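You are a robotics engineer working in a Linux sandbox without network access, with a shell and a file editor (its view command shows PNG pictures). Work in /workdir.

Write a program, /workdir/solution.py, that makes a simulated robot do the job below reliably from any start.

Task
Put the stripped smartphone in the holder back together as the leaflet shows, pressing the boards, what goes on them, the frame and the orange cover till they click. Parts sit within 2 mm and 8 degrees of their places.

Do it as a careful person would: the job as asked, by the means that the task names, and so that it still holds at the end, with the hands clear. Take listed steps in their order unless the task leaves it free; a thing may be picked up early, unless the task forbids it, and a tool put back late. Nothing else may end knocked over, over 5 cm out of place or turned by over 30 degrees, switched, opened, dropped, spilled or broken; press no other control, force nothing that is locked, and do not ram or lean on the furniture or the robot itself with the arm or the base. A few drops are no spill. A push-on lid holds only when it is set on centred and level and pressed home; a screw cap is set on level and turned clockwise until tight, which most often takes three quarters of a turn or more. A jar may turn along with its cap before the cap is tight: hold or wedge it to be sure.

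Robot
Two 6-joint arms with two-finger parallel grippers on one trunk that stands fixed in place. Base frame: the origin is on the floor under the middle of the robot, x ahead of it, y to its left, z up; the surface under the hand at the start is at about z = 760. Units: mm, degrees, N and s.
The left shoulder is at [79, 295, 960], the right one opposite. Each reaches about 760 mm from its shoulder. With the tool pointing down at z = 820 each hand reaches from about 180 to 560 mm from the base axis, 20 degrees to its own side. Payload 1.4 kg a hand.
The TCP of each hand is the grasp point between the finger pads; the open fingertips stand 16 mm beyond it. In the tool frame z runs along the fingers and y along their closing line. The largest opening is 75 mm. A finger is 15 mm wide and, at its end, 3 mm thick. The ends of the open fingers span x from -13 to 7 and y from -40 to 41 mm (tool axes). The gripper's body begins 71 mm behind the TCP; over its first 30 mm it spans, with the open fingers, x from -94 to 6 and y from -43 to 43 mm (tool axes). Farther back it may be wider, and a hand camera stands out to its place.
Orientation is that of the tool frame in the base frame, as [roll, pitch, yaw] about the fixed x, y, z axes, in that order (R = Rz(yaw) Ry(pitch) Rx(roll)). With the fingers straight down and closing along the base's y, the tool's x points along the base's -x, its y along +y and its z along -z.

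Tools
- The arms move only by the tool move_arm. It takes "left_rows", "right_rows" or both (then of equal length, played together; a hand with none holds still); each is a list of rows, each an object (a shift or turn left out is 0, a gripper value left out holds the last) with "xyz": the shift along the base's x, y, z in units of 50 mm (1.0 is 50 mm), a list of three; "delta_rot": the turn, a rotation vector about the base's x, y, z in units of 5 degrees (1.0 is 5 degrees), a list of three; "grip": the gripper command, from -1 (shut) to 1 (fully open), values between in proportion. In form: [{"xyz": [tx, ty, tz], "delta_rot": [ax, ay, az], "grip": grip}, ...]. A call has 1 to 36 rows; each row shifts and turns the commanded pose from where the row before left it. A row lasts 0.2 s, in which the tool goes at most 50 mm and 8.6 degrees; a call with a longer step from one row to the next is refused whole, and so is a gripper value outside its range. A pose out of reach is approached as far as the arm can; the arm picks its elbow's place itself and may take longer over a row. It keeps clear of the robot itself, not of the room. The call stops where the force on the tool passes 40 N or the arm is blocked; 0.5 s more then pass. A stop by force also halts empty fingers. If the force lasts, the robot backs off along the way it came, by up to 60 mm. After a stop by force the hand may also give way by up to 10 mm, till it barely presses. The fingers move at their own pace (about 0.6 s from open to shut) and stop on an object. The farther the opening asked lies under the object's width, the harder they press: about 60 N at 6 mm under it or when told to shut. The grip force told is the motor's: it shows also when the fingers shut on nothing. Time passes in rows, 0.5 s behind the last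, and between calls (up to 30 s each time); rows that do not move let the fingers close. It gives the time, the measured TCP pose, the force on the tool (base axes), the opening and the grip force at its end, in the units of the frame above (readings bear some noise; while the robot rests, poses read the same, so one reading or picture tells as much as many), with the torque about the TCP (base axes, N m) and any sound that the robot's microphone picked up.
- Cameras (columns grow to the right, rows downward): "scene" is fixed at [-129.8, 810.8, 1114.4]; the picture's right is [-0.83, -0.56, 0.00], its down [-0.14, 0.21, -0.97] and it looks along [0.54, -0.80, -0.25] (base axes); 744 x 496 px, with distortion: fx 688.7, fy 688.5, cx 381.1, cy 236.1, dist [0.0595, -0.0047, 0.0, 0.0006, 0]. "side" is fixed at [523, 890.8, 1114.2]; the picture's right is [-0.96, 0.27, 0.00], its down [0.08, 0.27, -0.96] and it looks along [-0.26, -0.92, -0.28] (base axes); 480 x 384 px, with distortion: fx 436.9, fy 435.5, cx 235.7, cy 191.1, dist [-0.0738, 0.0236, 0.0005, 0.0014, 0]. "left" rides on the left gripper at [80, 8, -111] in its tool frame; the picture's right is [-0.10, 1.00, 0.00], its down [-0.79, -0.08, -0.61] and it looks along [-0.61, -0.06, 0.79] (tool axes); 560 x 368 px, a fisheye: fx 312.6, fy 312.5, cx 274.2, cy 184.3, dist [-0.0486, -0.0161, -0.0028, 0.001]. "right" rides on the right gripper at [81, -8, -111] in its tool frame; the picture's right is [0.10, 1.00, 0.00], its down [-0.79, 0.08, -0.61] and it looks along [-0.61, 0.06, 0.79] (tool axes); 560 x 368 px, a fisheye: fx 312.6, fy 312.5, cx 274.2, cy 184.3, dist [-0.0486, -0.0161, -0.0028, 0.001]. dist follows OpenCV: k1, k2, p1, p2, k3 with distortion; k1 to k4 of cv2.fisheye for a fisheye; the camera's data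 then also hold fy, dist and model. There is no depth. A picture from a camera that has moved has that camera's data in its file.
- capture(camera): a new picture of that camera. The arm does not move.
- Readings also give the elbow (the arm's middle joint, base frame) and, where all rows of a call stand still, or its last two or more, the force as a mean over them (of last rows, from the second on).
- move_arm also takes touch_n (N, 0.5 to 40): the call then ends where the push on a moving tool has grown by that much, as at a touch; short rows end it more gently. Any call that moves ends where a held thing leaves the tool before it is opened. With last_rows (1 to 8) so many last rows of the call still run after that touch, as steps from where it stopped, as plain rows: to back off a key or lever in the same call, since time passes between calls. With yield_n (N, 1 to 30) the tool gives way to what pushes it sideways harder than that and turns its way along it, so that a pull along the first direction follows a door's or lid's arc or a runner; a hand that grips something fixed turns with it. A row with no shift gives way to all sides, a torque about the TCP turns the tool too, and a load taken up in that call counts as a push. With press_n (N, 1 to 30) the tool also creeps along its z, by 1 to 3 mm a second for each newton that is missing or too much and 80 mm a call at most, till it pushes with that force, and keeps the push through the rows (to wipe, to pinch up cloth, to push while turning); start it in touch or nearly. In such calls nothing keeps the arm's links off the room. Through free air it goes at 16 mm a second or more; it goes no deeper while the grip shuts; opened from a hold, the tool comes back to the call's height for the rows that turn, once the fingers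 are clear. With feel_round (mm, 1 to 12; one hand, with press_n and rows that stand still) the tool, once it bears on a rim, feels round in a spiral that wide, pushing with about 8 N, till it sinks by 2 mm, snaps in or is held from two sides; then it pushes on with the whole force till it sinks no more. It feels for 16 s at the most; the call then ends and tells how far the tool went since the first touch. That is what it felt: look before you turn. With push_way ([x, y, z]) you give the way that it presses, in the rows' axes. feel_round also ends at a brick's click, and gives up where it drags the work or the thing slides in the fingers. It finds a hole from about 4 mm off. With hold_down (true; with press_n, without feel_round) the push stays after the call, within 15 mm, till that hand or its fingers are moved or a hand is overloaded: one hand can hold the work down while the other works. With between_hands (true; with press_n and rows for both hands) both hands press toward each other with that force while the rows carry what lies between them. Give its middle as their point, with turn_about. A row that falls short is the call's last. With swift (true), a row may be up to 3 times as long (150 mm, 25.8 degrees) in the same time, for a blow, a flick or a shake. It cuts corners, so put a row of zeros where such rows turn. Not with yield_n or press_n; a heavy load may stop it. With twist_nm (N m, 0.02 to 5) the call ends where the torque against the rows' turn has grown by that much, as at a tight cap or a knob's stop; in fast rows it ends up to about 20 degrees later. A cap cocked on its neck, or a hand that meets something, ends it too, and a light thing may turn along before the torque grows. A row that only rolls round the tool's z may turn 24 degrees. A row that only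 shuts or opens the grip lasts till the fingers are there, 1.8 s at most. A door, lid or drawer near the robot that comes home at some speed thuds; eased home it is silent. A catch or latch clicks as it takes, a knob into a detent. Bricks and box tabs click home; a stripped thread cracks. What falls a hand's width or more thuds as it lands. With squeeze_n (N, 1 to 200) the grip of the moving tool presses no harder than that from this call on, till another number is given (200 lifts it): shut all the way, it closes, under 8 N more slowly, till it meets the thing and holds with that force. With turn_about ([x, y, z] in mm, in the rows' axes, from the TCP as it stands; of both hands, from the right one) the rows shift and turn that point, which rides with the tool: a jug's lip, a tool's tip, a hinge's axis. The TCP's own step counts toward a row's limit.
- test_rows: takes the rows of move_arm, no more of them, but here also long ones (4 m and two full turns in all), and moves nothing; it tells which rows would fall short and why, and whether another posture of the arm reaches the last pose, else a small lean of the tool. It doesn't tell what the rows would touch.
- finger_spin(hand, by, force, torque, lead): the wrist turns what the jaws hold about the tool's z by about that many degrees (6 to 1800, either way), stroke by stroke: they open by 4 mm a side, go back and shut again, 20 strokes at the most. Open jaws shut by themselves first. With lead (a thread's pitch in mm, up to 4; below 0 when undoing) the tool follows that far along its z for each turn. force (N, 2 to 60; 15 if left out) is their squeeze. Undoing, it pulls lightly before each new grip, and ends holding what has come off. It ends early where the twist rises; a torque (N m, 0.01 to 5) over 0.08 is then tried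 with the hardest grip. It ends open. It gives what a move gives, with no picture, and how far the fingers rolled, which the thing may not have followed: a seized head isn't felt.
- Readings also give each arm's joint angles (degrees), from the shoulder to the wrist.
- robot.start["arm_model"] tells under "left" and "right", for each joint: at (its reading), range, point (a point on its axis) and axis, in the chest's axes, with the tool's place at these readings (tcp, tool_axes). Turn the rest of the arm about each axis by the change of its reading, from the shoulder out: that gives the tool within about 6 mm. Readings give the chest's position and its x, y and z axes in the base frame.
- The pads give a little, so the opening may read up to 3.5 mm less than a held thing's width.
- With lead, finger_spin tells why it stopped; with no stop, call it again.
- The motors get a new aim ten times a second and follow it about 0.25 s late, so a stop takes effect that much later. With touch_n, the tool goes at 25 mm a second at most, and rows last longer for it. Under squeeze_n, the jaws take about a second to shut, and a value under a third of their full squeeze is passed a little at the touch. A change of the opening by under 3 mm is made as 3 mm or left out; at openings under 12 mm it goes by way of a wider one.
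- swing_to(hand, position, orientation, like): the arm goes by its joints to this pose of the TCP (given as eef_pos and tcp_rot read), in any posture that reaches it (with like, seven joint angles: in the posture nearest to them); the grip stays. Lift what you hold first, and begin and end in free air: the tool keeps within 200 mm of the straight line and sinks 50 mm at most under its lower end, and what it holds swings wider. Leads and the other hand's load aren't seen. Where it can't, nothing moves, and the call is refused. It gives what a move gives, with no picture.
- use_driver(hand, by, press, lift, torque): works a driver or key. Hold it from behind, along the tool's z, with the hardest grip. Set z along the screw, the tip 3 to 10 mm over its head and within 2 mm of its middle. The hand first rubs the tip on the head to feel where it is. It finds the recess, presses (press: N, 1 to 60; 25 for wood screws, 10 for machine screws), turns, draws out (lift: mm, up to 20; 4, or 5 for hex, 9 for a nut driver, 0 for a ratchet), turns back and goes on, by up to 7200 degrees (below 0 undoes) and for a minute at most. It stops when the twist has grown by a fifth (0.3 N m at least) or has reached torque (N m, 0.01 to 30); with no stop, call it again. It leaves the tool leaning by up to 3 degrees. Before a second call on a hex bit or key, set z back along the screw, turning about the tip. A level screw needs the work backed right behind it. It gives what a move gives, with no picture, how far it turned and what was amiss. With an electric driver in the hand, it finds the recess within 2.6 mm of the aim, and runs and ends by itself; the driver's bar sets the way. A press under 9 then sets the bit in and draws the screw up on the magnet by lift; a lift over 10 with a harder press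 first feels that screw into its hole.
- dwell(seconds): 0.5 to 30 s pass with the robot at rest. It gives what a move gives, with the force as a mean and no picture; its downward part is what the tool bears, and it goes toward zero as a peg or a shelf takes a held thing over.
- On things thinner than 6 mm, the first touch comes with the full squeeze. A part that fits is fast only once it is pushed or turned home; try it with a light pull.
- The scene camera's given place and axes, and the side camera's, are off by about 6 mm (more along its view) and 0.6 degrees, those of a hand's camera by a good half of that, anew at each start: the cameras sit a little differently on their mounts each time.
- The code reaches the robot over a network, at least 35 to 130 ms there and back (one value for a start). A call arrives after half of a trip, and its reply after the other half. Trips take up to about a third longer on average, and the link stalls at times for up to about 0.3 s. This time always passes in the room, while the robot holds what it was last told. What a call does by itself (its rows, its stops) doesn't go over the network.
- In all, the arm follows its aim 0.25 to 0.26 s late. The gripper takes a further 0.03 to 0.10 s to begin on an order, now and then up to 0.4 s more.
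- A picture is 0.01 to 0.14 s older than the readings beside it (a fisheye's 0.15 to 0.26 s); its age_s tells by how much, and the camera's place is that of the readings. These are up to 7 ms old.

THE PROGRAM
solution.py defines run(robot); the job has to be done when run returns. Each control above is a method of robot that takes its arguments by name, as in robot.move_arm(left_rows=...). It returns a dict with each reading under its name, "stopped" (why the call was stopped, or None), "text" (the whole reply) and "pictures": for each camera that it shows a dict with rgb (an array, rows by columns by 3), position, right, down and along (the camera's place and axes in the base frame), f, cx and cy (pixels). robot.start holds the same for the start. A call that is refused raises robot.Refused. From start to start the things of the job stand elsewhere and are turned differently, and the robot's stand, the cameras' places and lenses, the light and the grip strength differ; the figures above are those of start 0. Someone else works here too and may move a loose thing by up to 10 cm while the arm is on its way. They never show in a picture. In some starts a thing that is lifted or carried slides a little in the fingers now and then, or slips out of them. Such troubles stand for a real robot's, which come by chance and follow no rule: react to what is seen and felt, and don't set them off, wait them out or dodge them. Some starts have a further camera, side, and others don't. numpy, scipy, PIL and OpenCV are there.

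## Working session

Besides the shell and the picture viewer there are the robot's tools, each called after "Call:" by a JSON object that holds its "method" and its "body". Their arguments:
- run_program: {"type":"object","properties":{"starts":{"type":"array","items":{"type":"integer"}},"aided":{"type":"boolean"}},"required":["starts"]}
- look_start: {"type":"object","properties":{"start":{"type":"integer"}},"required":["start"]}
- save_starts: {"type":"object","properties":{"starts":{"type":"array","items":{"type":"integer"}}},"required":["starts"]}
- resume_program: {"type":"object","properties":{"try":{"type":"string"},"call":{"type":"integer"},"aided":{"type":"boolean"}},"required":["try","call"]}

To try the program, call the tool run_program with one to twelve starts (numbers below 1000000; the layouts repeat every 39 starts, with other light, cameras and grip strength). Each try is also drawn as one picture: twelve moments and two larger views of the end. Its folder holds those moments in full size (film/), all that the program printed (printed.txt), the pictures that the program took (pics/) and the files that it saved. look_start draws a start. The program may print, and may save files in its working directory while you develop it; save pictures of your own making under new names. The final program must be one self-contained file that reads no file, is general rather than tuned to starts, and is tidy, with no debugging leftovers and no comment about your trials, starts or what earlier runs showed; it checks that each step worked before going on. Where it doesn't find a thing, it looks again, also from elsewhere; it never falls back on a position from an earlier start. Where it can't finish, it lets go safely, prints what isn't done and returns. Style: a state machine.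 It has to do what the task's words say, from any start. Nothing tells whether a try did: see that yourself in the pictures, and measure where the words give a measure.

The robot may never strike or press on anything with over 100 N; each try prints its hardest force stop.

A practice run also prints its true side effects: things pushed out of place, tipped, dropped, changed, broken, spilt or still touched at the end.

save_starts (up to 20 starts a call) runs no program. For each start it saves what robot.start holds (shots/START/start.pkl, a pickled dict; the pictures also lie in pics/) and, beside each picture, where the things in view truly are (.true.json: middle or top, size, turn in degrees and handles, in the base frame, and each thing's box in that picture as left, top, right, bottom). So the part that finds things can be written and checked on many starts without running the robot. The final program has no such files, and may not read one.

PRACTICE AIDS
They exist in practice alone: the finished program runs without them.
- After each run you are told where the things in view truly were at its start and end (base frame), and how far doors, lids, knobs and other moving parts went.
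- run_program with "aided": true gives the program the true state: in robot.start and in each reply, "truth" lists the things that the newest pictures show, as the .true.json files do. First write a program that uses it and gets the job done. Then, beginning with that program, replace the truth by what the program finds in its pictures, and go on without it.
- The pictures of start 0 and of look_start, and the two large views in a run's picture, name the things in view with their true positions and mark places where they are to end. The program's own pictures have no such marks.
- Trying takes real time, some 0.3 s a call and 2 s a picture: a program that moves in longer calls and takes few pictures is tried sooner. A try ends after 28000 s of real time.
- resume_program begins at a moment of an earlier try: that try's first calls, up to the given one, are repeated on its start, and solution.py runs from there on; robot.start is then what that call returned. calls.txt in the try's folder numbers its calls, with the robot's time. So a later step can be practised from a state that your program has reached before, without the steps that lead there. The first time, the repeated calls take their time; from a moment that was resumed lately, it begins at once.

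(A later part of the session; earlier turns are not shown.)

```bash
cd /workdir/dev/src; cat 40_arm.py
```

```text
# ---------------------------------------------------------------- an arm

class Trouble(Exception):
    """A step that didn't go as planned."""


class Dropped(Trouble):
    """The part has left the fingers."""


class Chain:
    """An arm's joints as its motors reckon them, in the base frame."""

    def __init__(self, start, name):
        model = start["arm_model"][name]
        chest = pose(np.array(start["chest axes"]).T, start["chest position"])
        self.used = [i for i, (low, high) in enumerate(model["range"]) if high > low]
        self.zero = np.array(model["at"])[self.used] * DEG
        self.limits = np.array(model["range"])[self.used].T * DEG
        self.points = apply(chest, model["point"])[self.used]
        self.axes = unit(np.array(model["axis"]) @ chest[:3, :3].T)[self.used]
        self.tool = chest @ pose(np.array(model["tool_axes"]).T, model["tcp"])
        self.tool[:3, :3] = Rotation.from_matrix(self.tool[:3, :3]).as_matrix()

    def forward(self, q):
        """The tool's pose and its Jacobian."""
        rotation, place, axes, points = np.eye(3), np.zeros(3), [], []
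        for axis, point, angle in zip(self.axes, self.points, q - self.zero):
            axes.append(rotation @ axis)
            points.append(rotation @ point + place)
            rotation = rotation @ spin(axis, angle)
            place = points[-1] - rotation @ point
        tool = pose(rotation, place) @ self.tool
        a, r = np.array(axes).T, (tool[:3, 3] - np.array(points)).T
        return tool, np.array([a[1] * r[2] - a[2] * r[1], a[2] * r[0] - a[0] * r[2], a[0] * r[1] - a[1] * r[0], *a])

    def guess(self, goal):
        """Rough joint angles for a pose; None where the arm is too short for it."""
        upper, fore = np.linalg.norm(np.diff(self.points[1:4], axis=0), axis=1)
        shoulder = self.points[1] - self.points[0]
        x, y, z = apply(goal, WRIST) - self.points[0]
        bearing = math.atan2(y, x)
        pitch = math.atan2(goal[0, 2] * math.cos(bearing) + goal[1, 2] * math.sin(bearing), -goal[2, 2])
        out = math.hypot(x, y) - math.hypot(*shoulder[:2]) - WRIST_LINK * math.sin(pitch)
        up = z - shoulder[2] + WRIST_LINK * math.cos(pitch)
        span = math.hypot(out, up)
        if span > upper + fore + 2:
            return None
        bend = max(0.25, 2 * math.acos(min(1.0, span / (upper + fore))))
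        raised = math.atan2(out, up) - bend / 2
        roll = (math.atan2(-goal[0, 1], goal[1, 1]) - bearing + math.pi) % (2 * math.pi) - math.pi
        return np.array([bearing * self.axes[0, 2], raised, bend + 0.25, math.pi - pitch - raised - bend - 0.25,
                         math.pi / 2, roll * self.axes[5, 2]])

    def solve(self, goal, q, margin=0.0):
        """Joint angles for a pose, sought from q on; None where it is out of reach."""
        weights, last = np.array([1, 1, 1, 200, 200, 200.0]), math.inf
        for count in range(60):
            tool, jacobian = self.forward(q)
            miss = miss_between(tool, goal) * weights
            size = np.linalg.norm(miss)
            if size < 0.01:
                return q
            if count > 8 and size > 0.97 * last:
                break
            a, last = jacobian * weights[:, None], size
            change = np.linalg.solve(a.T @ a + np.eye(6) * (0.1 + 5 * size), a.T @ miss)
            q = np.clip(q + change * min(1, 0.5 / np.abs(change).max()), self.limits[0] + margin, self.limits[1] - margin)
        return None


class Arm:
    """One arm with its hand and camera. Poses are those of the true hand, in the mat frame.

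    A Kalman filter learns from each picture of the bench how the true hand differs from the
    readings: the base's pose, joint offsets, sag, the tool's seat and the joints' passing play.
    """

    BASE, OFFSET, SAG, SEAT, PLAY = slice(0, 6), slice(6, 12), slice(12, 15), slice(15, 21), slice(21, 27)
    PLAY_SPREAD = np.array([0.16, 0.1, 0.12, 0.24, 0.2, 0.2]) * DEG
    KICK = np.array([0.3, 1.2, 0.7, 0.3, 0.3, 0.6]) * DEG       # a passing push of the aim that overcomes friction
    LEAST = np.array([0.03, 0.04, 0.08, 0.08, 0.08, 0.2]) * DEG     # smaller steps aren't worth a kick
    STIFFNESS = np.array([80, 80, 80, 10, 10, 10.0]) * 1000     # N mm a radian

    def __init__(self, robot, name):
        self.robot, self.name = robot, name
        self.side = 1 if name == "left" else -1
        self.chain = Chain(robot.start, name)
        self.gripped = None     # the opening at which the fingers hold a part
        self.clicked = False
        self.read(robot.start)
        self.aim = self.q.copy()
        self.mount = inverse(self.reading) @ View(robot.start["pictures"][name]).camera
        self.base = np.eye(4)
        self.state = np.zeros(27)
        self.state[[4, 7]] = -0.8 * DEG, 0.65 * DEG
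        self.spread = np.diag(np.concatenate([
            [20, 30, 5, 0.5 * DEG, 0.5 * DEG, 3 * DEG], np.array([1, 1, 1.5, 2.5, 2.5, 2.5]) * DEG,
            np.full(3, 0.7 * DEG), [0.5, 0.5, 0.5, 0.25 * DEG, 0.25 * DEG, 0.25 * DEG], self.PLAY_SPREAD]) ** 2)
        self.seen_at = self.q.copy()
        self.kick = self.KICK.copy()
        self.load = np.zeros(6)     # the part of the aim that makes the hand press
        self.rest = self.chain.solve(hand_pose((270, 340 * self.side, 1000), 10 * self.side), self.q)

    # -- where the hand is

    def read(self, reply):
        self.reply = reply
        angles = Rotation.from_euler("xyz", reply[self.name + "_tcp_rot"], degrees=True)
        self.reading = pose(angles.as_matrix(), reply[self.name + "_eef_pos"])
        joints = np.array(reply[self.name + "_joint angles"])[self.chain.used] * DEG
        tool, jacobian = self.chain.forward(joints)
        weights = np.repeat([1 / 0.04, 1 / (0.035 * DEG)], 3)
        slopes = jacobian * weights[:, None]
        self.q = joints + np.linalg.solve(slopes.T @ slopes + np.eye(6) / (0.05 * DEG) ** 2,
                                          slopes.T @ (weights * miss_between(tool, self.reading)))
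        self.force = np.array(reply.get(self.name + "_mean force", reply[self.name + "_force"]))
        self.opening = reply[self.name + "_width"]
        self.clicked |= "snap" in str(reply.get("heard"))

    def slack(self, q, state):
        """True joint angles less the read ones."""
        slack = state[self.OFFSET] + state[self.PLAY]
        slack[1:4] += state[self.SAG] * [math.sin(q[1]) + math.sin(q[1] + q[2]) - 1.5,
                                        math.sin(q[1] + q[2]) - 0.8, math.cos(q[1] + q[2] + q[3]) + 0.9]
        return slack

    def hand_at(self, q, state=None):
        state = self.state if state is None else state
        tool = self.chain.forward(q + self.slack(q, state))[0]
        return from_twist(state[self.BASE]) @ self.base @ tool @ from_twist(state[self.SEAT])

    @property
    def hand(self):
        return self.hand_at(self.q)

    @property
    def shoulder(self):
        return apply(self.base, self.chain.points[0])

    def joints_for(self, hand, near=None, margin=2.0):
        """The readings at which the true hand has this pose, or None."""
        tool = inverse(from_twist(self.state[self.BASE]) @ self.base) @ hand @ inverse(from_twist(self.state[self.SEAT]))
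        guess = self.chain.guess(tool)
        q = None if guess is None else self.chain.solve(tool, guess if near is None else near, -4 * DEG)
        if q is None:
            return None
        q = q - self.slack(q, self.state)
        low, high = self.chain.limits
        return q if np.all(q > low + margin * DEG) and np.all(q < high - margin * DEG) else None

    def capture(self):
        """A picture from the hand's camera, with the readings that belong to it."""
        view = View(self.robot.capture(camera=self.name)["pictures"][self.name])
        view.q, view.opening = self.q, self.opening
        return view

    def inside(self, view):
        """A view as one of the hand's own frame, for looking at what the fingers hold."""
        view = copy.copy(view)
        view.camera = self.mount
        view.hide_hand(self.mount, 1)
        return view

    def locate(self, view, edges, cargo=()):
        """Finds the bench in a picture, learns from it, and gives the view its true camera pose."""
        if self.load.any():     # a hand that presses is bent, and teaches nothing
            known = self.state.copy(), self.spread.copy(), self.seen_at, self.load
            self.load = np.zeros(6)
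            self.spread[self.PLAY, self.PLAY] += np.diag((2 * self.PLAY_SPREAD) ** 2)
            self.locate(view, edges, cargo)
            self.state, self.spread, self.seen_at, self.load = known
            return view
        kept = np.ones(27)
        kept[self.PLAY] = 0.9 * np.exp(-np.abs(view.q - self.seen_at) / (1.5 * DEG))
        self.state, self.spread, self.seen_at = self.state * kept, self.spread * np.outer(kept, kept), view.q
        self.spread[self.PLAY, self.PLAY] += np.diag((1 - kept[self.PLAY] ** 2) * self.PLAY_SPREAD ** 2)
        hand = self.hand_at(view.q)
        view.camera = hand @ self.mount
        view.hide_hand(self.mount, 3, cargo)
        slopes = np.array([to_twist(hand @ inverse(self.hand_at(view.q, self.state + nudge))) / 1e-4
                           for nudge in 1e-4 * np.eye(27)]).T
        information = np.linalg.inv(slopes @ self.spread @ slopes.T)
        fit = fit_edges([(view, edges)], np.eye(4), information, (6, 4, 2.5, 1.5))
        if fit.share < 0.5 or np.trace(np.linalg.inv(information)[:3, :3]) > 10 ** 2:
            tries = [fit_edges([(view, edges)], guess, information, (10, 7, 4, 2.5, 1.5), np.eye(4))
                     for guess in find_bench(view)]
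            fit = max([fit] + tries, key=lambda f: f.matched)
        view.fit = fit      # dev
        if fit.matched > 40 and fit.share > 0.3:
            gain = self.spread @ slopes.T @ information
            self.state = self.state + gain @ to_twist(fit.pose)
            self.spread = self.spread - gain @ (np.linalg.inv(information) - np.linalg.inv(fit.information)) @ gain.T
            self.spread = (self.spread + self.spread.T) / 2
            view.camera = inverse(fit.pose) @ view.camera
            left = inverse(self.hand_at(view.q)) @ view.camera @ inverse(self.mount)
            self.state[self.SEAT] = to_twist(from_twist(self.state[self.SEAT]) @ left)
        view.hand = view.camera @ inverse(self.mount)
        return view

    def find_mount(self, views):
        """Learns from the fingers' outlines how the camera truly sits on the hand."""
        for view in views:
            view.camera = np.eye(4)
        sights = [(view, moved(finger_edges(view.opening), inverse(self.mount))) for view in views]
        tries = [fit_edges(sights, shift(x, y), certainty((2, 2, 4), 0.2), (8, 5, 3, 2, 1.5), np.eye(4))
                 for x in (-3, 0, 3) for y in (-3, 0, 3)]
        fit = max(tries, key=lambda f: f.matched)
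        self.mount = self.mount @ inverse(fit.pose)
        return fit

    # -- room

    def clearance(self, hand, opening=FULL_OPENING):
        """How far the hand's body keeps from the bench, the leaflet and the robot's stand."""
        hull = apply(hand, HAND_HULL)
        near_holder = np.all(np.abs(hull[:, :2]) < np.array(HOLDER[:2]) + 30, axis=1)
        gaps = [(hull[:, 2] - np.where(near_holder, 32, 14)).min()]
        hull = np.vstack([hull, apply(hand, finger_corners(opening, 1)), apply(hand, finger_corners(opening, -1))])
        aside = np.maximum(LEAFLET_SPAN[0] - hull[:, 1], hull[:, 1] - LEAFLET_SPAN[1]) - 25
        gaps.append(np.maximum((hull - LEAFLET_FOOT) @ LEAFLET_NORMAL, aside).min())
        hull = apply(inverse(self.base), hull)
        gaps.append(np.maximum(hull[:, 0] - STAND_FRONT, hull[:, 2] - STAND_TOP).min() - 10)
        gaps.append(np.linalg.norm(np.abs(hull[:, :2]) - np.abs(self.chain.points[0, :2]), axis=1).min() - PILLAR)
        return min(gaps)

    def reach(self, hand, opening=FULL_OPENING, near=None):
        """Joint angles for a pose that leaves the hand room, or None."""
        return self.joints_for(hand, near) if self.clearance(hand, opening) > 3 else None

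    def above(self, q):
        """Postures that lead from this one up to the travelling height."""
        hand, postures = self.hand_at(q), []
        inward = unit((self.shoulder - hand[:3, 3]) * [1, 1, 0])
        while hand[2, 3] < TRAVEL_Z - 1:
            rise = min(TRAVEL_Z - hand[2, 3], 25.0)
            for draw in (0, 0.3, 0.7, 1.5):
                higher = shift(*(rise * (UP + draw * inward))) @ hand
                found = self.joints_for(higher, postures[-1] if postures else q, 0.5)
                if found is not None and found[2] > min(q[2], 14 * DEG) - DEG:
                    break
            else:
                break
            hand = higher
            postures.append(found)
        return postures

    def passable(self, start, end):
        ends = [self.hand_at(start), self.hand_at(end)]
        hands = [self.hand_at(start + (end - start) * part) for part in np.linspace(0, 1, 14)[1:-1]]
        return (min(map(self.clearance, hands)) > min(15, *(self.clearance(hand) - 3 for hand in ends))
                and min(hand[2, 3] for hand in hands) > min(TRAVEL_Z, *(hand[2, 3] for hand in ends)) - 8)

    def route(self, end):
        """Postures that lead to a goal over everything on the bench."""
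        out, back = [self.aim] + self.above(self.aim), [end] + self.above(end)
        ways = [[]]
        for part in (0.3, 0.6, 1.0):
            ways.append([q + part * (self.rest - q) * [0, 1, 1, 1, 1, 0] for q in (out[-1], back[-1])])
        for way in ways:
            stops = [out[-1]] + way + [back[-1]]
            if all(self.passable(a, b) for a, b in zip(stops, stops[1:])):
                break
        return out[1:] + way + back[::-1]

    # -- moving

    def rows(self, path):
        tools = [self.chain.forward(q)[0] for q in [self.aim, *path]]
        return [{"xyz": ((b[:3, 3] - a[:3, 3]) / 50).tolist(),
                 "delta_rot": (to_vector(b[:3, :3] @ a[:3, :3].T) / (5 * DEG)).tolist()}
                for a, b in zip(tools, tools[1:])]

    def play(self, path, opening=None, **options):
        """Sends joint angles as rows."""
        rows = self.rows(path)
        if opening is not None:
            rows[0]["grip"] = float(np.clip(2 * opening / FULL_OPENING - 1, -1, 1))
        for chunk in np.array_split(rows, math.ceil(len(rows) / 36)):
            self.read(self.robot.move_arm(**{self.name + "_rows": list(chunk)}, **options))
            if self.reply["stopped"]:
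                self.aim, self.load = self.q.copy(), np.zeros(6)
            if self.gripped and (self.opening < self.gripped - 2.5 or "left the tool" in str(self.reply["stopped"])):
                self.aim, self.gripped = self.q.copy(), None
                raise Dropped("the part slipped out of the fingers")
            if self.reply["stopped"]:
                return False
        self.aim = np.array(path[-1])
        return True

    def ramp(self, stops, speed=35.0, start=None):
        """Joint angles from the aim through these postures, in steps that a row can make."""
        path = []
        for start, end in zip([self.aim if start is None else start] + stops, stops):
            knots = [self.chain.forward(start + (end - start) * part)[0] for part in np.linspace(0, 1, 7)]
            steps = np.array([apart(a, b) for a, b in zip(knots, knots[1:])])
            count = max(1, math.ceil(6.3 * (steps / (speed, min(7.5, speed))).max()))
            path += [start + (end - start) * i / count for i in range(1, count + 1)]
        return path

    def travel(self, end, opening=None):
        """Goes to a posture through free air."""
        for _ in range(3):
            path = self.ramp(self.route(end))
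            way = np.sign(end - ([self.aim] + path)[max(len(path) - 3, 0)])
            went = self.play(path + [end + 0.7 * way * self.kick, end], opening)
            if went and np.all(np.array(apart(self.hand, self.hand_at(end))) < (14, 3)):
                return
            self.aim = self.q.copy()
        raise Trouble(f"the {self.name} arm can't get to its goal")

    def slopes(self, point, q):
        """How a point of the hand moves, and the hand turns, with each joint."""
        jacobian = np.kron(np.eye(2), self.base[:3, :3]) @ self.chain.forward(q + self.slack(q, self.state))[1]
        jacobian[:3] += np.cross(jacobian[3:].T, self.hand_at(q)[:3, :3] @ point).T
        return jacobian

    def step(self, stops, speed=12.0, opening=None, first=()):
        """Moves through these postures, with a kick that frees the joints from friction."""
        end = stops[-1]
        change = end - ([self.q] + stops)[-2]
        way = np.sign(change) * (np.abs(change) > self.LEAST)
        path = self.ramp([*first, *(q + way * self.kick for q in self.ramp(stops, speed, self.q))])
        if not self.play(path + [end, end], opening):
            raise Trouble(f"the {self.name} hand met something")

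    def line(self, goal, point=TIP):
        """Postures that carry a point of the hand straight to where it is in a pose."""
        start, stops = self.hand @ shift(*point), [self.q]
        miss = miss_between(start, goal @ shift(*point))
        count = math.ceil(max(np.linalg.norm(miss[:3]) / 12, np.linalg.norm(miss[3:]) / (3 * DEG), 0.1))
        for part in np.arange(1, count + 1) / count:
            there = pose(from_vector(part * miss[3:]) @ start[:3, :3], start[:3, 3] + part * miss[:3])
            stops.append(self.joints_for(there @ shift(*-point), stops[-1], 1.0))
            if stops[-1] is None:
                raise Trouble(f"the {self.name} arm doesn't reach that far")
        return stops[1:]

    def glide(self, goal, point=TIP, speed=12.0, opening=None):
        self.aim = self.q.copy()
        self.step(self.line(goal, point), speed, opening)

    def servo(self, goal, mm, degrees=1.0, point=TIP, tries=10):
        """Brings a point of the hand to where it is in a pose near by; tells whether it got within the tolerance."""
        tolerance = np.concatenate([np.broadcast_to(mm, 3), np.broadcast_to(degrees, 3) * DEG])
        weights = tolerance[:3].min() / tolerance
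        for count in range(tries + 1):
            miss = miss_between(self.hand @ shift(*point), goal @ shift(*point))
            self.aim = self.q.copy()
            self.count = count      # dev
            if np.abs(miss / tolerance).max() < 1 + max(count - tries / 2, 0) / tries:
                return True
            if count == tries:
                return False
            if np.linalg.norm(miss[:3]) > 5 or np.linalg.norm(miss[3:]) > 2.5 * DEG:
                self.glide(goal, point)
                continue
            slopes = self.slopes(point, self.q) * weights[:, None]
            reluctance = np.diag(np.array([0.2, 0.3, 1, 0.6, 1, 0.8]) * (1 if count else 0.3) / DEG) ** 2
            change = np.linalg.solve(slopes.T @ slopes + reluctance, slopes.T @ (weights * miss))
            before = self.q
            self.step([self.aim + change * (0.7 if count else 0.9)])
            made, asked = (self.q - before) * np.sign(change), np.abs(change) > 1.5 * self.LEAST
            self.kick *= np.where(asked & (made < 0.2 * np.abs(change)), 1.08, 1)
            self.kick *= np.where(asked & (made > 1.5 * np.abs(change) + self.LEAST), 0.88, 1)
            self.kick = np.clip(self.kick, 0.6 * self.KICK, 1.7 * self.KICK)

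    def land(self, drop, point=TIP):
        """Goes straight down onto what lies this far below, and stays lightly on it."""
        self.aim = self.q.copy()
        self.step(self.line(shift(z=-drop - 3.5) @ self.hand, point), 3.0)
        self.load = self.aim - self.q

    def bear(self, forces, point=TIP, stops=None, **options):
        """Presses with these forces in turn at a point of the hand, which meanwhile passes through postures."""
        anchor, path = self.aim - self.load - self.q, []
        for force, q in zip(forces, stops or [self.q] * len(forces)):
            self.load = self.slopes(point, q)[:3].T @ force / self.STIFFNESS
            path.append(anchor + q + self.load)
        if not self.play(self.ramp(path) + path[-1:], **options):
            raise Trouble(f"the {self.name} hand met something")

    def lift(self, rise):
        """Stops pressing and rises, straight or, where the arm is too short for that, towards the shoulder."""
        self.load = np.zeros(6)
        inward = unit((self.shoulder - self.hand[:3, 3]) * [1, 1, 0])
        goals = [shift(*(rise * (UP + draw * inward))) @ self.hand for draw in (0, 0.3, 0.8)]
        goal = next((goal for goal in goals if self.joints_for(goal, self.q, 1.0) is not None), goals[0])
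        self.step(self.line(goal), 8, None, self.ramp([self.q]) + [self.q])

    def grip(self, opening, squeeze):
        self.gripped = None
        self.play([self.aim] * (2 + min(5, int(abs(opening - self.opening) / 3))), opening, squeeze_n=squeeze)

    def park(self):
        if np.abs(self.q - self.rest).max() > 3 * DEG:
            self.travel(self.rest)
```

```bash
cd /workdir/dev/src; cat 50_grasp.py 60_plan.py
```

```text
# ---------------------------------------------------------------- grasps

def finger_points(opening):
    """Points over the lower ends of both fingers."""
    zs, backs, thicks = np.array(FINGER_SECTIONS)[::-1].T
    rows = []
    for z in TIP_Z - np.array([0, 1.5, 3, 5, 7.5, 10, 14, 18, 23, 29, 36]):
        back, thick = np.interp(z, zs, backs), np.interp(z, zs, thicks)
        rows += itertools.product(np.linspace(back, TIP_HALF, 7), opening / 2 + np.linspace(0, thick, 3), [z])
    return np.vstack([rows, np.array(rows) * [1, -1, 1]])


def tip_corners(opening):
    return np.array(list(itertools.product((-TIP_HALF, TIP_HALF), np.outer((-1, 1), opening / 2 + np.array([0, TIP_THICK])).flat,
                                           [TIP_Z])))


def gap_to(points, obstacles):
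    """The least distance of points from blocks, given as (pose, [low corners, high corners]) pairs."""
    gap = math.inf
    for placed, blocks in obstacles:
        local = apply(inverse(placed), points)[:, None]
        beyond = np.maximum(blocks[:, 0] - local, local - blocks[:, 1])
        gap = min(gap, (np.linalg.norm(np.maximum(beyond, 0), axis=2) + np.minimum(beyond.max(2), 0)).min())
    return gap


@dataclass
class Grasp:
    grip: Grip
    hand: np.ndarray        # in the part's frame
    cost: float
    bearing: float
    lean: float
    laying: tuple = None    # the hand's leans as it lets go of the part, and once the part has settled


def make_grasps(part, grip, bearing, lean, floors):
    """Ways to lay the pads on a grip's faces: the fullest one, and some to either side of it.

    The floors are pairs of an upward direction in the part's frame and the height over the part's
    lowest point that the fingertips have to keep in it.
    """
    attitude, along = hand_pose((0, 0, 0), bearing, lean), np.eye(3)[1 - grip.axis]
    half = np.array([grip.length / 2, np.ptp(grip.z) / 2])
    middle = np.array([*grip.middle, np.mean(grip.z)])
    basis = np.array([along, UP])
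    slides = np.unique(np.round(np.r_[np.arange(-9, 9.1, 1.0), np.linspace(-0.7, 0.7, 5) * half[0]]))
    places = np.array(list(itertools.product(slides, np.arange(-7.5, 7.6, 0.25))))
    origins = middle + places @ basis - TIP_Z * attitude[:3, 2]
    corners = apply(attitude, tip_corners(grip.width))
    kept = np.all([origins @ up + (corners @ up).min() >= (part.corners @ up).min() + height for up, height in floors], 0)
    origins, places = origins[kept], places[kept]
    counts = np.array([math.ceil(2 * half[0]), 7])
    face = (np.indices(counts).reshape(2, -1).T + 0.5) / counts * 2 * half - half
    x, _, z = np.moveaxis((middle + face @ basis - origins[:, None]) @ attitude[:3, :3], 2, 0)
    inside = np.clip(np.minimum.reduce([TIP_Z - z, TIP_HALF - x, 0.75 * (x + TIP_HALF) + 0.66 * (TIP_Z - z)]) / 0.8 + 0.5, 0, 1)
    areas = inside.mean(1) * 4 * half.prod()
    off = np.abs(inside @ face[:, 0]) / (inside.sum(1) + 1e-6)
    merits = np.sqrt(np.minimum(areas, 45)) - 3 * off / max(half[0], 6) + 0.02 * origins[:, 2]
    merits[areas < 3] = -math.inf
    grasps = []
    while len(grasps) < 5 and np.isfinite(merits).any():
        best = merits.argmax()
        grasps.append(Grasp(grip, shift(*origins[best]) @ attitude, grip.cost - merits[best], bearing, lean))
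        merits[np.abs(places[:, 0] - places[best, 0]) < max(1.9, 0.3 * half[0])] = -math.inf
    return [grasp for grasp in grasps if grasp.cost < grasps[0].cost + 2.5]


BEARINGS = ((90, -90), (0, 180))      # of a hand that closes along a part's x, or along its y
LEAN_LIMITS = (-33, 40)


@functools.cache
def upright_grasps(part):
    """The grasps with which a part can be set on its seat."""
    return [grasp for grip in part.grips for bearing in BEARINGS[grip.axis] for lean in (-30, -15, 0, 10, 20, 30, 38)
            for grasp in make_grasps(part, grip, bearing, lean, [(UP, grip.floor)])]


def quarter_turns(placed):
    """How many quarter turns a part is from upright."""
    return round(math.acos(np.clip(placed[2, 2], -1, 1)) / (90 * DEG))


@functools.cache
def moving_grasps(part, up):
    """Grasps for laying a part down elsewhere, on the same face or a quarter turn nearer to upright."""
    grasps = []
    for grip in part.grips:
        floor = 1.0 if part.small else grip.floor
        for bearing in BEARINGS[grip.axis] if abs(up[grip.axis]) < 0.5 else ():
            x, _, z = apply(turn("z", -bearing), up)
            lies = math.atan2(-x, z) / DEG
            face = 90 * round(lies / 90)
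            ends = {face, 0} if abs(face) < 180 else {face, face - 90, face + 90}
            for end, lean in itertools.product(ends, (LEAN_LIMITS[0], -15, 0, 15, 30, LEAN_LIMITS[1])):
                settled = lies + lean - end
                laid = float(np.clip(settled, *LEAN_LIMITS))
                if abs(settled - laid) < 22:
                    later_up = (turn("z", bearing) @ turn("y", laid - lies - lean))[:3, 2]
                    found = make_grasps(part, grip, bearing, lies + lean, [(np.array(up), floor), (later_up, floor)])
                    extra = abs(settled - laid) / 8 + (abs(lean) + abs(laid)) / 50
                    grasps += [replace(g, cost=g.cost + extra, laying=(laid, settled)) for g in found[:1 if part.small else 3]]
    return sorted(grasps, key=lambda grasp: grasp.cost)


# ---------------------------------------------------------------- what lies where

def block(x0, x1, y0, y1, z0, z1):
    return np.array([[x0, y0, z0], [x1, y1, z1]], float)


GROUND = np.array([block(*MAT, -20, 0), block(TABLE_EDGE, 600, -900, 900, -40, TABLE_Z)])
HOLDER_BLOCKS = np.array([block(-HOLDER[0], HOLDER[0], -HOLDER[1], HOLDER[1], 0, HOLDER[2]), KNOB_CORNERS[[0, -1]],
                          block(-29.5, 29.5, -70, 70, 0, FLOOR_Z), *[block(*jaw, 0, JAW_Z) for jaw in JAWS]])


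class Bench:
    """What is known of the parts' places."""

    def __init__(self):
        self.parts = make_parts()
        self.poses = {}
        self.stands = {}        # where parts were found on their stands
        self.seated = []
        self.holder = np.eye(4)

    def seat(self, part):
        return (self.seat(part.on) if part.on else self.holder) @ part.seat

    def note(self, part, placed):
        if part.on_stand:       # it is laid out the way round in which it goes in
            placed = min((placed @ symmetry for symmetry in part.turns()), key=lambda p: abs(heading(p)))
            if abs(placed[2, 3] - STAND_Z) < 1:
                self.stands[part] = placed
        self.poses[part] = placed

    def obstacles(self, without, near):
        """The things about a place that the fingers may meet."""
        things = [(np.eye(4), GROUND), (self.holder, HOLDER_BLOCKS)]
        for part, placed in self.stands.items():
            x, y = np.maximum(part.half - 2.5, 3)
            things.append((placed, np.array([block(-x, x, -y, y, -STAND_Z, -0.5)])))
        things += [(placed, part.blocks) for part, placed in self.poses.items() if part is not without]
        reach = 75 + without.radius / 2
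        return things[:2] + [(placed, blocks) for placed, blocks in things[2:]
                             if np.linalg.norm(placed[:2, 3] - near[:2]) < np.abs(blocks[..., :2]).max() + reach]


# ---------------------------------------------------------------- planning

CORNERS = np.array([(1, 1), (1, -1), (-1, 1), (-1, -1)], float)
HOVER = 22.0


def shortfall(part):
    """How far within its seat's corner a part's low corner is set down."""
    return {Guide.POCKET: np.minimum(2.6, 0.52 * part.half), Guide.LID: np.full(2, -1.9), Guide.NOTHING: np.zeros(2)}[part.guide]


def entry(part, way):
    """A part's pose over its seat, tipped so that one corner dips in a little way off its own corner of the seat."""
    if part.guide is Guide.POCKET:
        tilt = np.clip(1.1 / (2 * part.half - shortfall(part)), np.minimum(2.6 * DEG, 1.6 / part.half), 8 * DEG)
    else:
        tilt = np.array([4.0, 0.9]) * DEG * (part.guide is Guide.LID)
    corner = way * part.half
    tipped = pose(from_vector(np.array([-way[1] * tilt[1], way[0] * tilt[0], 0])))
    return shift(*(corner - way * shortfall(part))) @ tipped @ shift(*-corner)


def strain(q):
    """How badly a posture suits fine work."""
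    return math.inf if q is None or q[2] < 16 * DEG else (max(0, 60 - q[2] / DEG) / 16) ** 2


@dataclass
class Hold:
    """An arm's way to hold a part."""
    arm: Arm
    grasp: Grasp
    cost: float
    ways: list = None       # the corners by which it can then go into its seat, best first
    turned: np.ndarray = None       # the pose of the part as it is to be picked
    opening: float = 0.0
    laid: np.ndarray = None     # the part's pose where it is let go, if it is not to go to its seat
    settled: np.ndarray = None      # and after that

    @property
    def kind(self):
        return self.arm.name, self.grasp.grip.axis, self.grasp.bearing, round(self.grasp.lean / 10)


class Planner:
    """Chooses how to get one part to its seat, if need be by way of other places on the mat."""

    def __init__(self, bench, arms, part):
        self.bench, self.arms, self.part = bench, arms, part
        self.failures = Counter()
        self.holds = self.seat_holds()

    def seat_holds(self):
        """The holds with which the part can be put into its seat, best first."""
        part, goal, holds = self.part, self.bench.seat(self.part), []
        things = self.bench.obstacles(part, goal[:3, 3])[2:] if part.guide is not Guide.LID else []
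        for grasp, arm in itertools.product(upright_grasps(part), self.arms):
            width = grasp.grip.width
            q = arm.reach(goal @ grasp.hand, width + 4)
            if strain(q) == math.inf or arm.reach(shift(z=part.rim + 10) @ goal @ grasp.hand, width + 4, q) is None:
                continue
            room = gap_to(apply(goal @ grasp.hand, finger_points(width + 3)), things)
            ways = []
            for way in CORNERS:
                tipped = shift(z=0.8) @ goal @ entry(part, way)
                cost = strain(arm.reach(shift(z=part.rim + 3) @ tipped @ grasp.hand, width, q))
                if cost < math.inf:
                    gap = min(gap_to(apply(tipped @ grasp.hand, finger_points(width)), things),
                              gap_to(apply(tipped, part.skirt), things) + 0.7)
                    ways.append((cost + 2 * max(0, 1.5 - gap), len(ways), way))
            ways = sorted(ways)[:2] + [w for w in sorted(ways)[2:] if w[0] < min(ways)[0] + 2]
            if ways and room > -1:
                cost = grasp.cost + abs(grasp.lean) / 25 + strain(q) / 2 + np.mean([w[0] for w in ways[:2]])
                holds.append(Hold(arm, grasp, cost + 2 * max(0, 1 - room) + 2 * (len(ways) < 2), [w[2] for w in ways]))
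        return sorted(holds, key=lambda hold: hold.cost)

    def blame(self, hold):
        """Makes a hold that has failed, and those like it, dearer."""
        self.failures[hold.kind] += 1
        self.holds = sorted((replace(h, cost=h.cost + 1.5 * (h.kind == hold.kind)) for h in self.holds), key=lambda h: h.cost)

    def pick_cost(self, hold, placed, things=None):
        """What it costs to take the part as it lies with a hold, and how wide to open for it."""
        hand, width = placed @ hold.grasp.hand, hold.grasp.grip.width
        q = hold.arm.reach(hand, width + 10)
        if strain(q) == math.inf or hold.arm.reach(shift(z=HOVER) @ hand, width + 10, q) is None:
            return math.inf, 0
        things, best = things or self.bench.obstacles(self.part, placed[:3, 3]), (math.inf, 0)
        for spare in (10, 7, 4):
            opening = min(width + spare, FULL_OPENING)
            gap = gap_to(apply(hand, finger_points(opening)), things)
            best = min(best, (math.inf if gap < 0.2 else strain(q) + (10 - spare) / 4 + 1.5 * max(0, 1.4 - gap), opening))
            if gap > 1.4:
                break
        return best

    def picks(self, holds, placed, margin=0.0):
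        """Those of these sorted holds that take the part as it lies, best first, down to a margin behind the best."""
        things, picks, least = self.bench.obstacles(self.part, placed[:3, 3]), [], math.inf
        for hold in holds:
            if hold.cost > least + margin:
                break
            for symmetry in [np.eye(4)] if self.part.on_stand or hold.grasp.laying else self.part.turns():
                cost, opening = self.pick_cost(hold, placed @ symmetry, things)
                if cost < math.inf:
                    picks.append(replace(hold, cost=hold.cost + cost, turned=placed @ symmetry, opening=opening))
                    least = min(least, picks[-1].cost)
        return sorted(picks, key=lambda pick: pick.cost)

    def moves(self, placed):
        """Holds for laying the part down elsewhere, each with the quarter turns that it leaves to do."""
        moves = []
        for grasp, arm in itertools.product(moving_grasps(self.part, tuple(np.round(placed[2, :3], 2))), self.arms):
            hold = Hold(arm, grasp, grasp.cost)
            left = quarter_turns(hand_pose((0, 0, 0), 0, grasp.laying[1]) @ inverse(grasp.hand))
            moves.append((replace(hold, cost=hold.cost + 1.5 * self.failures[hold.kind]), left))
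        return sorted(moves, key=lambda move: move[0].cost)

    def prospect(self, placed):
        """What it costs to go on from a pose."""
        turns = quarter_turns(placed)
        holds = [hold for hold, left in self.moves(placed) if left < turns] if turns else self.holds[:16]
        picks = self.picks(holds, placed)
        return 20 * turns + (picks[0].cost if picks else 16)

    def free_places(self):
        """Handy places on the mat with room for the part: for either arm, and for both."""
        part, places = self.part, []
        grid = np.array(list(itertools.product(range(-170, 60, 20), range(-300, 301, 20), [3])), float)
        room = np.array([min(over_mat(at) + 6, gap_to(at[None], self.bench.obstacles(part, at)[1:])) for at in grid])
        cramped = np.where(room < min(part.half) + 12, math.inf, np.maximum(0, part.radius + 22 - room) * (4 if part.small else 2))
        spans = [np.abs(np.linalg.norm((grid - arm.shoulder)[:, :2], axis=1) - 380) for arm in self.arms]
        for costs in (np.max(spans, axis=0), *spans):
            costs = costs + cramped + 0.1 * np.abs(grid[:, 1])
            for _ in range(2):
                for place in places:
                    costs[np.linalg.norm(grid - place, axis=1) < 45] = math.inf
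                if costs.min() < math.inf:
                    places.append(grid[costs.argmin()])
        return places

    def lay_down(self, picks):
        """The best of these holds and places for laying the part down, or None."""
        part, best, prospects = self.part, None, {}
        for index, place in enumerate(self.free_places()):
            things = self.bench.obstacles(part, place)
            for pick, bearing in itertools.product(picks, range(0, 360, 30)):
                laid, settled = (resting(part, hand_pose((0, 0, 0), bearing, lean) @ inverse(pick.grasp.hand), place, 0.0)
                                 for lean in pick.grasp.laying or [pick.grasp.lean] * 2)
                key = index, tuple(np.round(settled[:3, :3], 1).flat)
                if best and pick.cost + prospects.get(key, -8) > best.cost:
                    continue
                outline = apply(settled, part.skirt[::3])
                if over_mat(outline).min() < 2 or gap_to(outline, things[1:]) < 5:
                    continue
                cost, opening = self.pick_cost(pick, laid, things)
                if cost < math.inf:
                    if key not in prospects:
                        prospects[key] = self.prospect(settled)
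                    cost += pick.cost + prospects[key]
                    if not best or cost < best.cost:
                        best = replace(pick, cost=cost, laid=laid, settled=settled)
        return best

    def next_move(self, aside=False):
        """How to pick the part where it lies, and where to take it; None if there is no way."""
        placed = self.bench.poses[self.part]
        level = placed[2, 2] > math.cos((7 if self.part.small else 10) * DEG)
        direct = self.picks(self.holds, placed)[:1] if level and not aside else []
        if direct and direct[0].cost < self.holds[0].cost + 3.5:
            return direct[0]
        moves, picks = self.moves(placed), []
        for turns in range(3):
            found = self.picks([hold for hold, left in moves if left == turns], placed, 4)
            picks += list({pick.kind: pick for pick in found[::-1]}.values())[::-1][:6]
        staged = self.lay_down(picks)
        if direct and (not staged or direct[0].cost < staged.cost + 7):
            return direct[0]
        return staged

    def press_pose(self, placed):
        """The arm, and the pose of its hand, for pressing the part with the fingertips."""
        part, options = self.part, []
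        things = self.bench.obstacles(part, placed[:3, 3])[2:] if part.guide is not Guide.LID else []
        top = max(s.z[1] for s in part.shapes if s.solid and s.covers(np.array([part.press_at + [0, part.press_opening / 2]]), 1)[0])
        for arm, bearing, lean in itertools.product(self.arms, (0, 180) if part.press_opening else range(0, 360, 30),
                                                    (-15, 0, 10, 20, 30, 38)):
            point = TIP + [np.sign(lean) * TIP_HALF, 0, 0]
            hand = placed @ hand_pose((*part.press_at, top), bearing, lean) @ shift(*-point)
            q = arm.reach(shift(z=8) @ hand, part.press_opening)
            if strain(q) < math.inf:
                gap = gap_to(apply(hand, finger_points(part.press_opening)), things)
                cost = strain(q) + abs(lean) / 25 + 2 * max(0, 1.5 - gap) + np.ptp(q - arm.q) / 4
                options.append((cost, len(options), arm, hand, point))
        return min(options)[2:] if options else None


def viewpoints(arms, point, height):
    """Postures from which a hand's camera sees a point well, each with its cost and the way to the camera."""
    found = []
    for arm, swing, lean in itertools.product(arms, (0, -35, 35, -70, 70, -100, 100), (-20, 0, 15, 30, 40)):
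        out = point - arm.shoulder
        hand = hand_pose(point, math.atan2(out[1], out[0]) / DEG + swing, lean) @ shift(-10, 0, -48)
        hand = shift(z=max(0, height + 14 - apply(hand, tip_corners(FULL_OPENING))[:, 2].min())) @ hand
        q = arm.reach(hand)
        if strain(q) < math.inf:
            sight = unit(apply(hand, arm.mount[:3, 3]) - point)
            found.append((strain(q) / 8 + np.abs(q - arm.q).max() / 2 + 4 * max(0, 0.7 - sight[2]), arm, q, sight))
    return found
```

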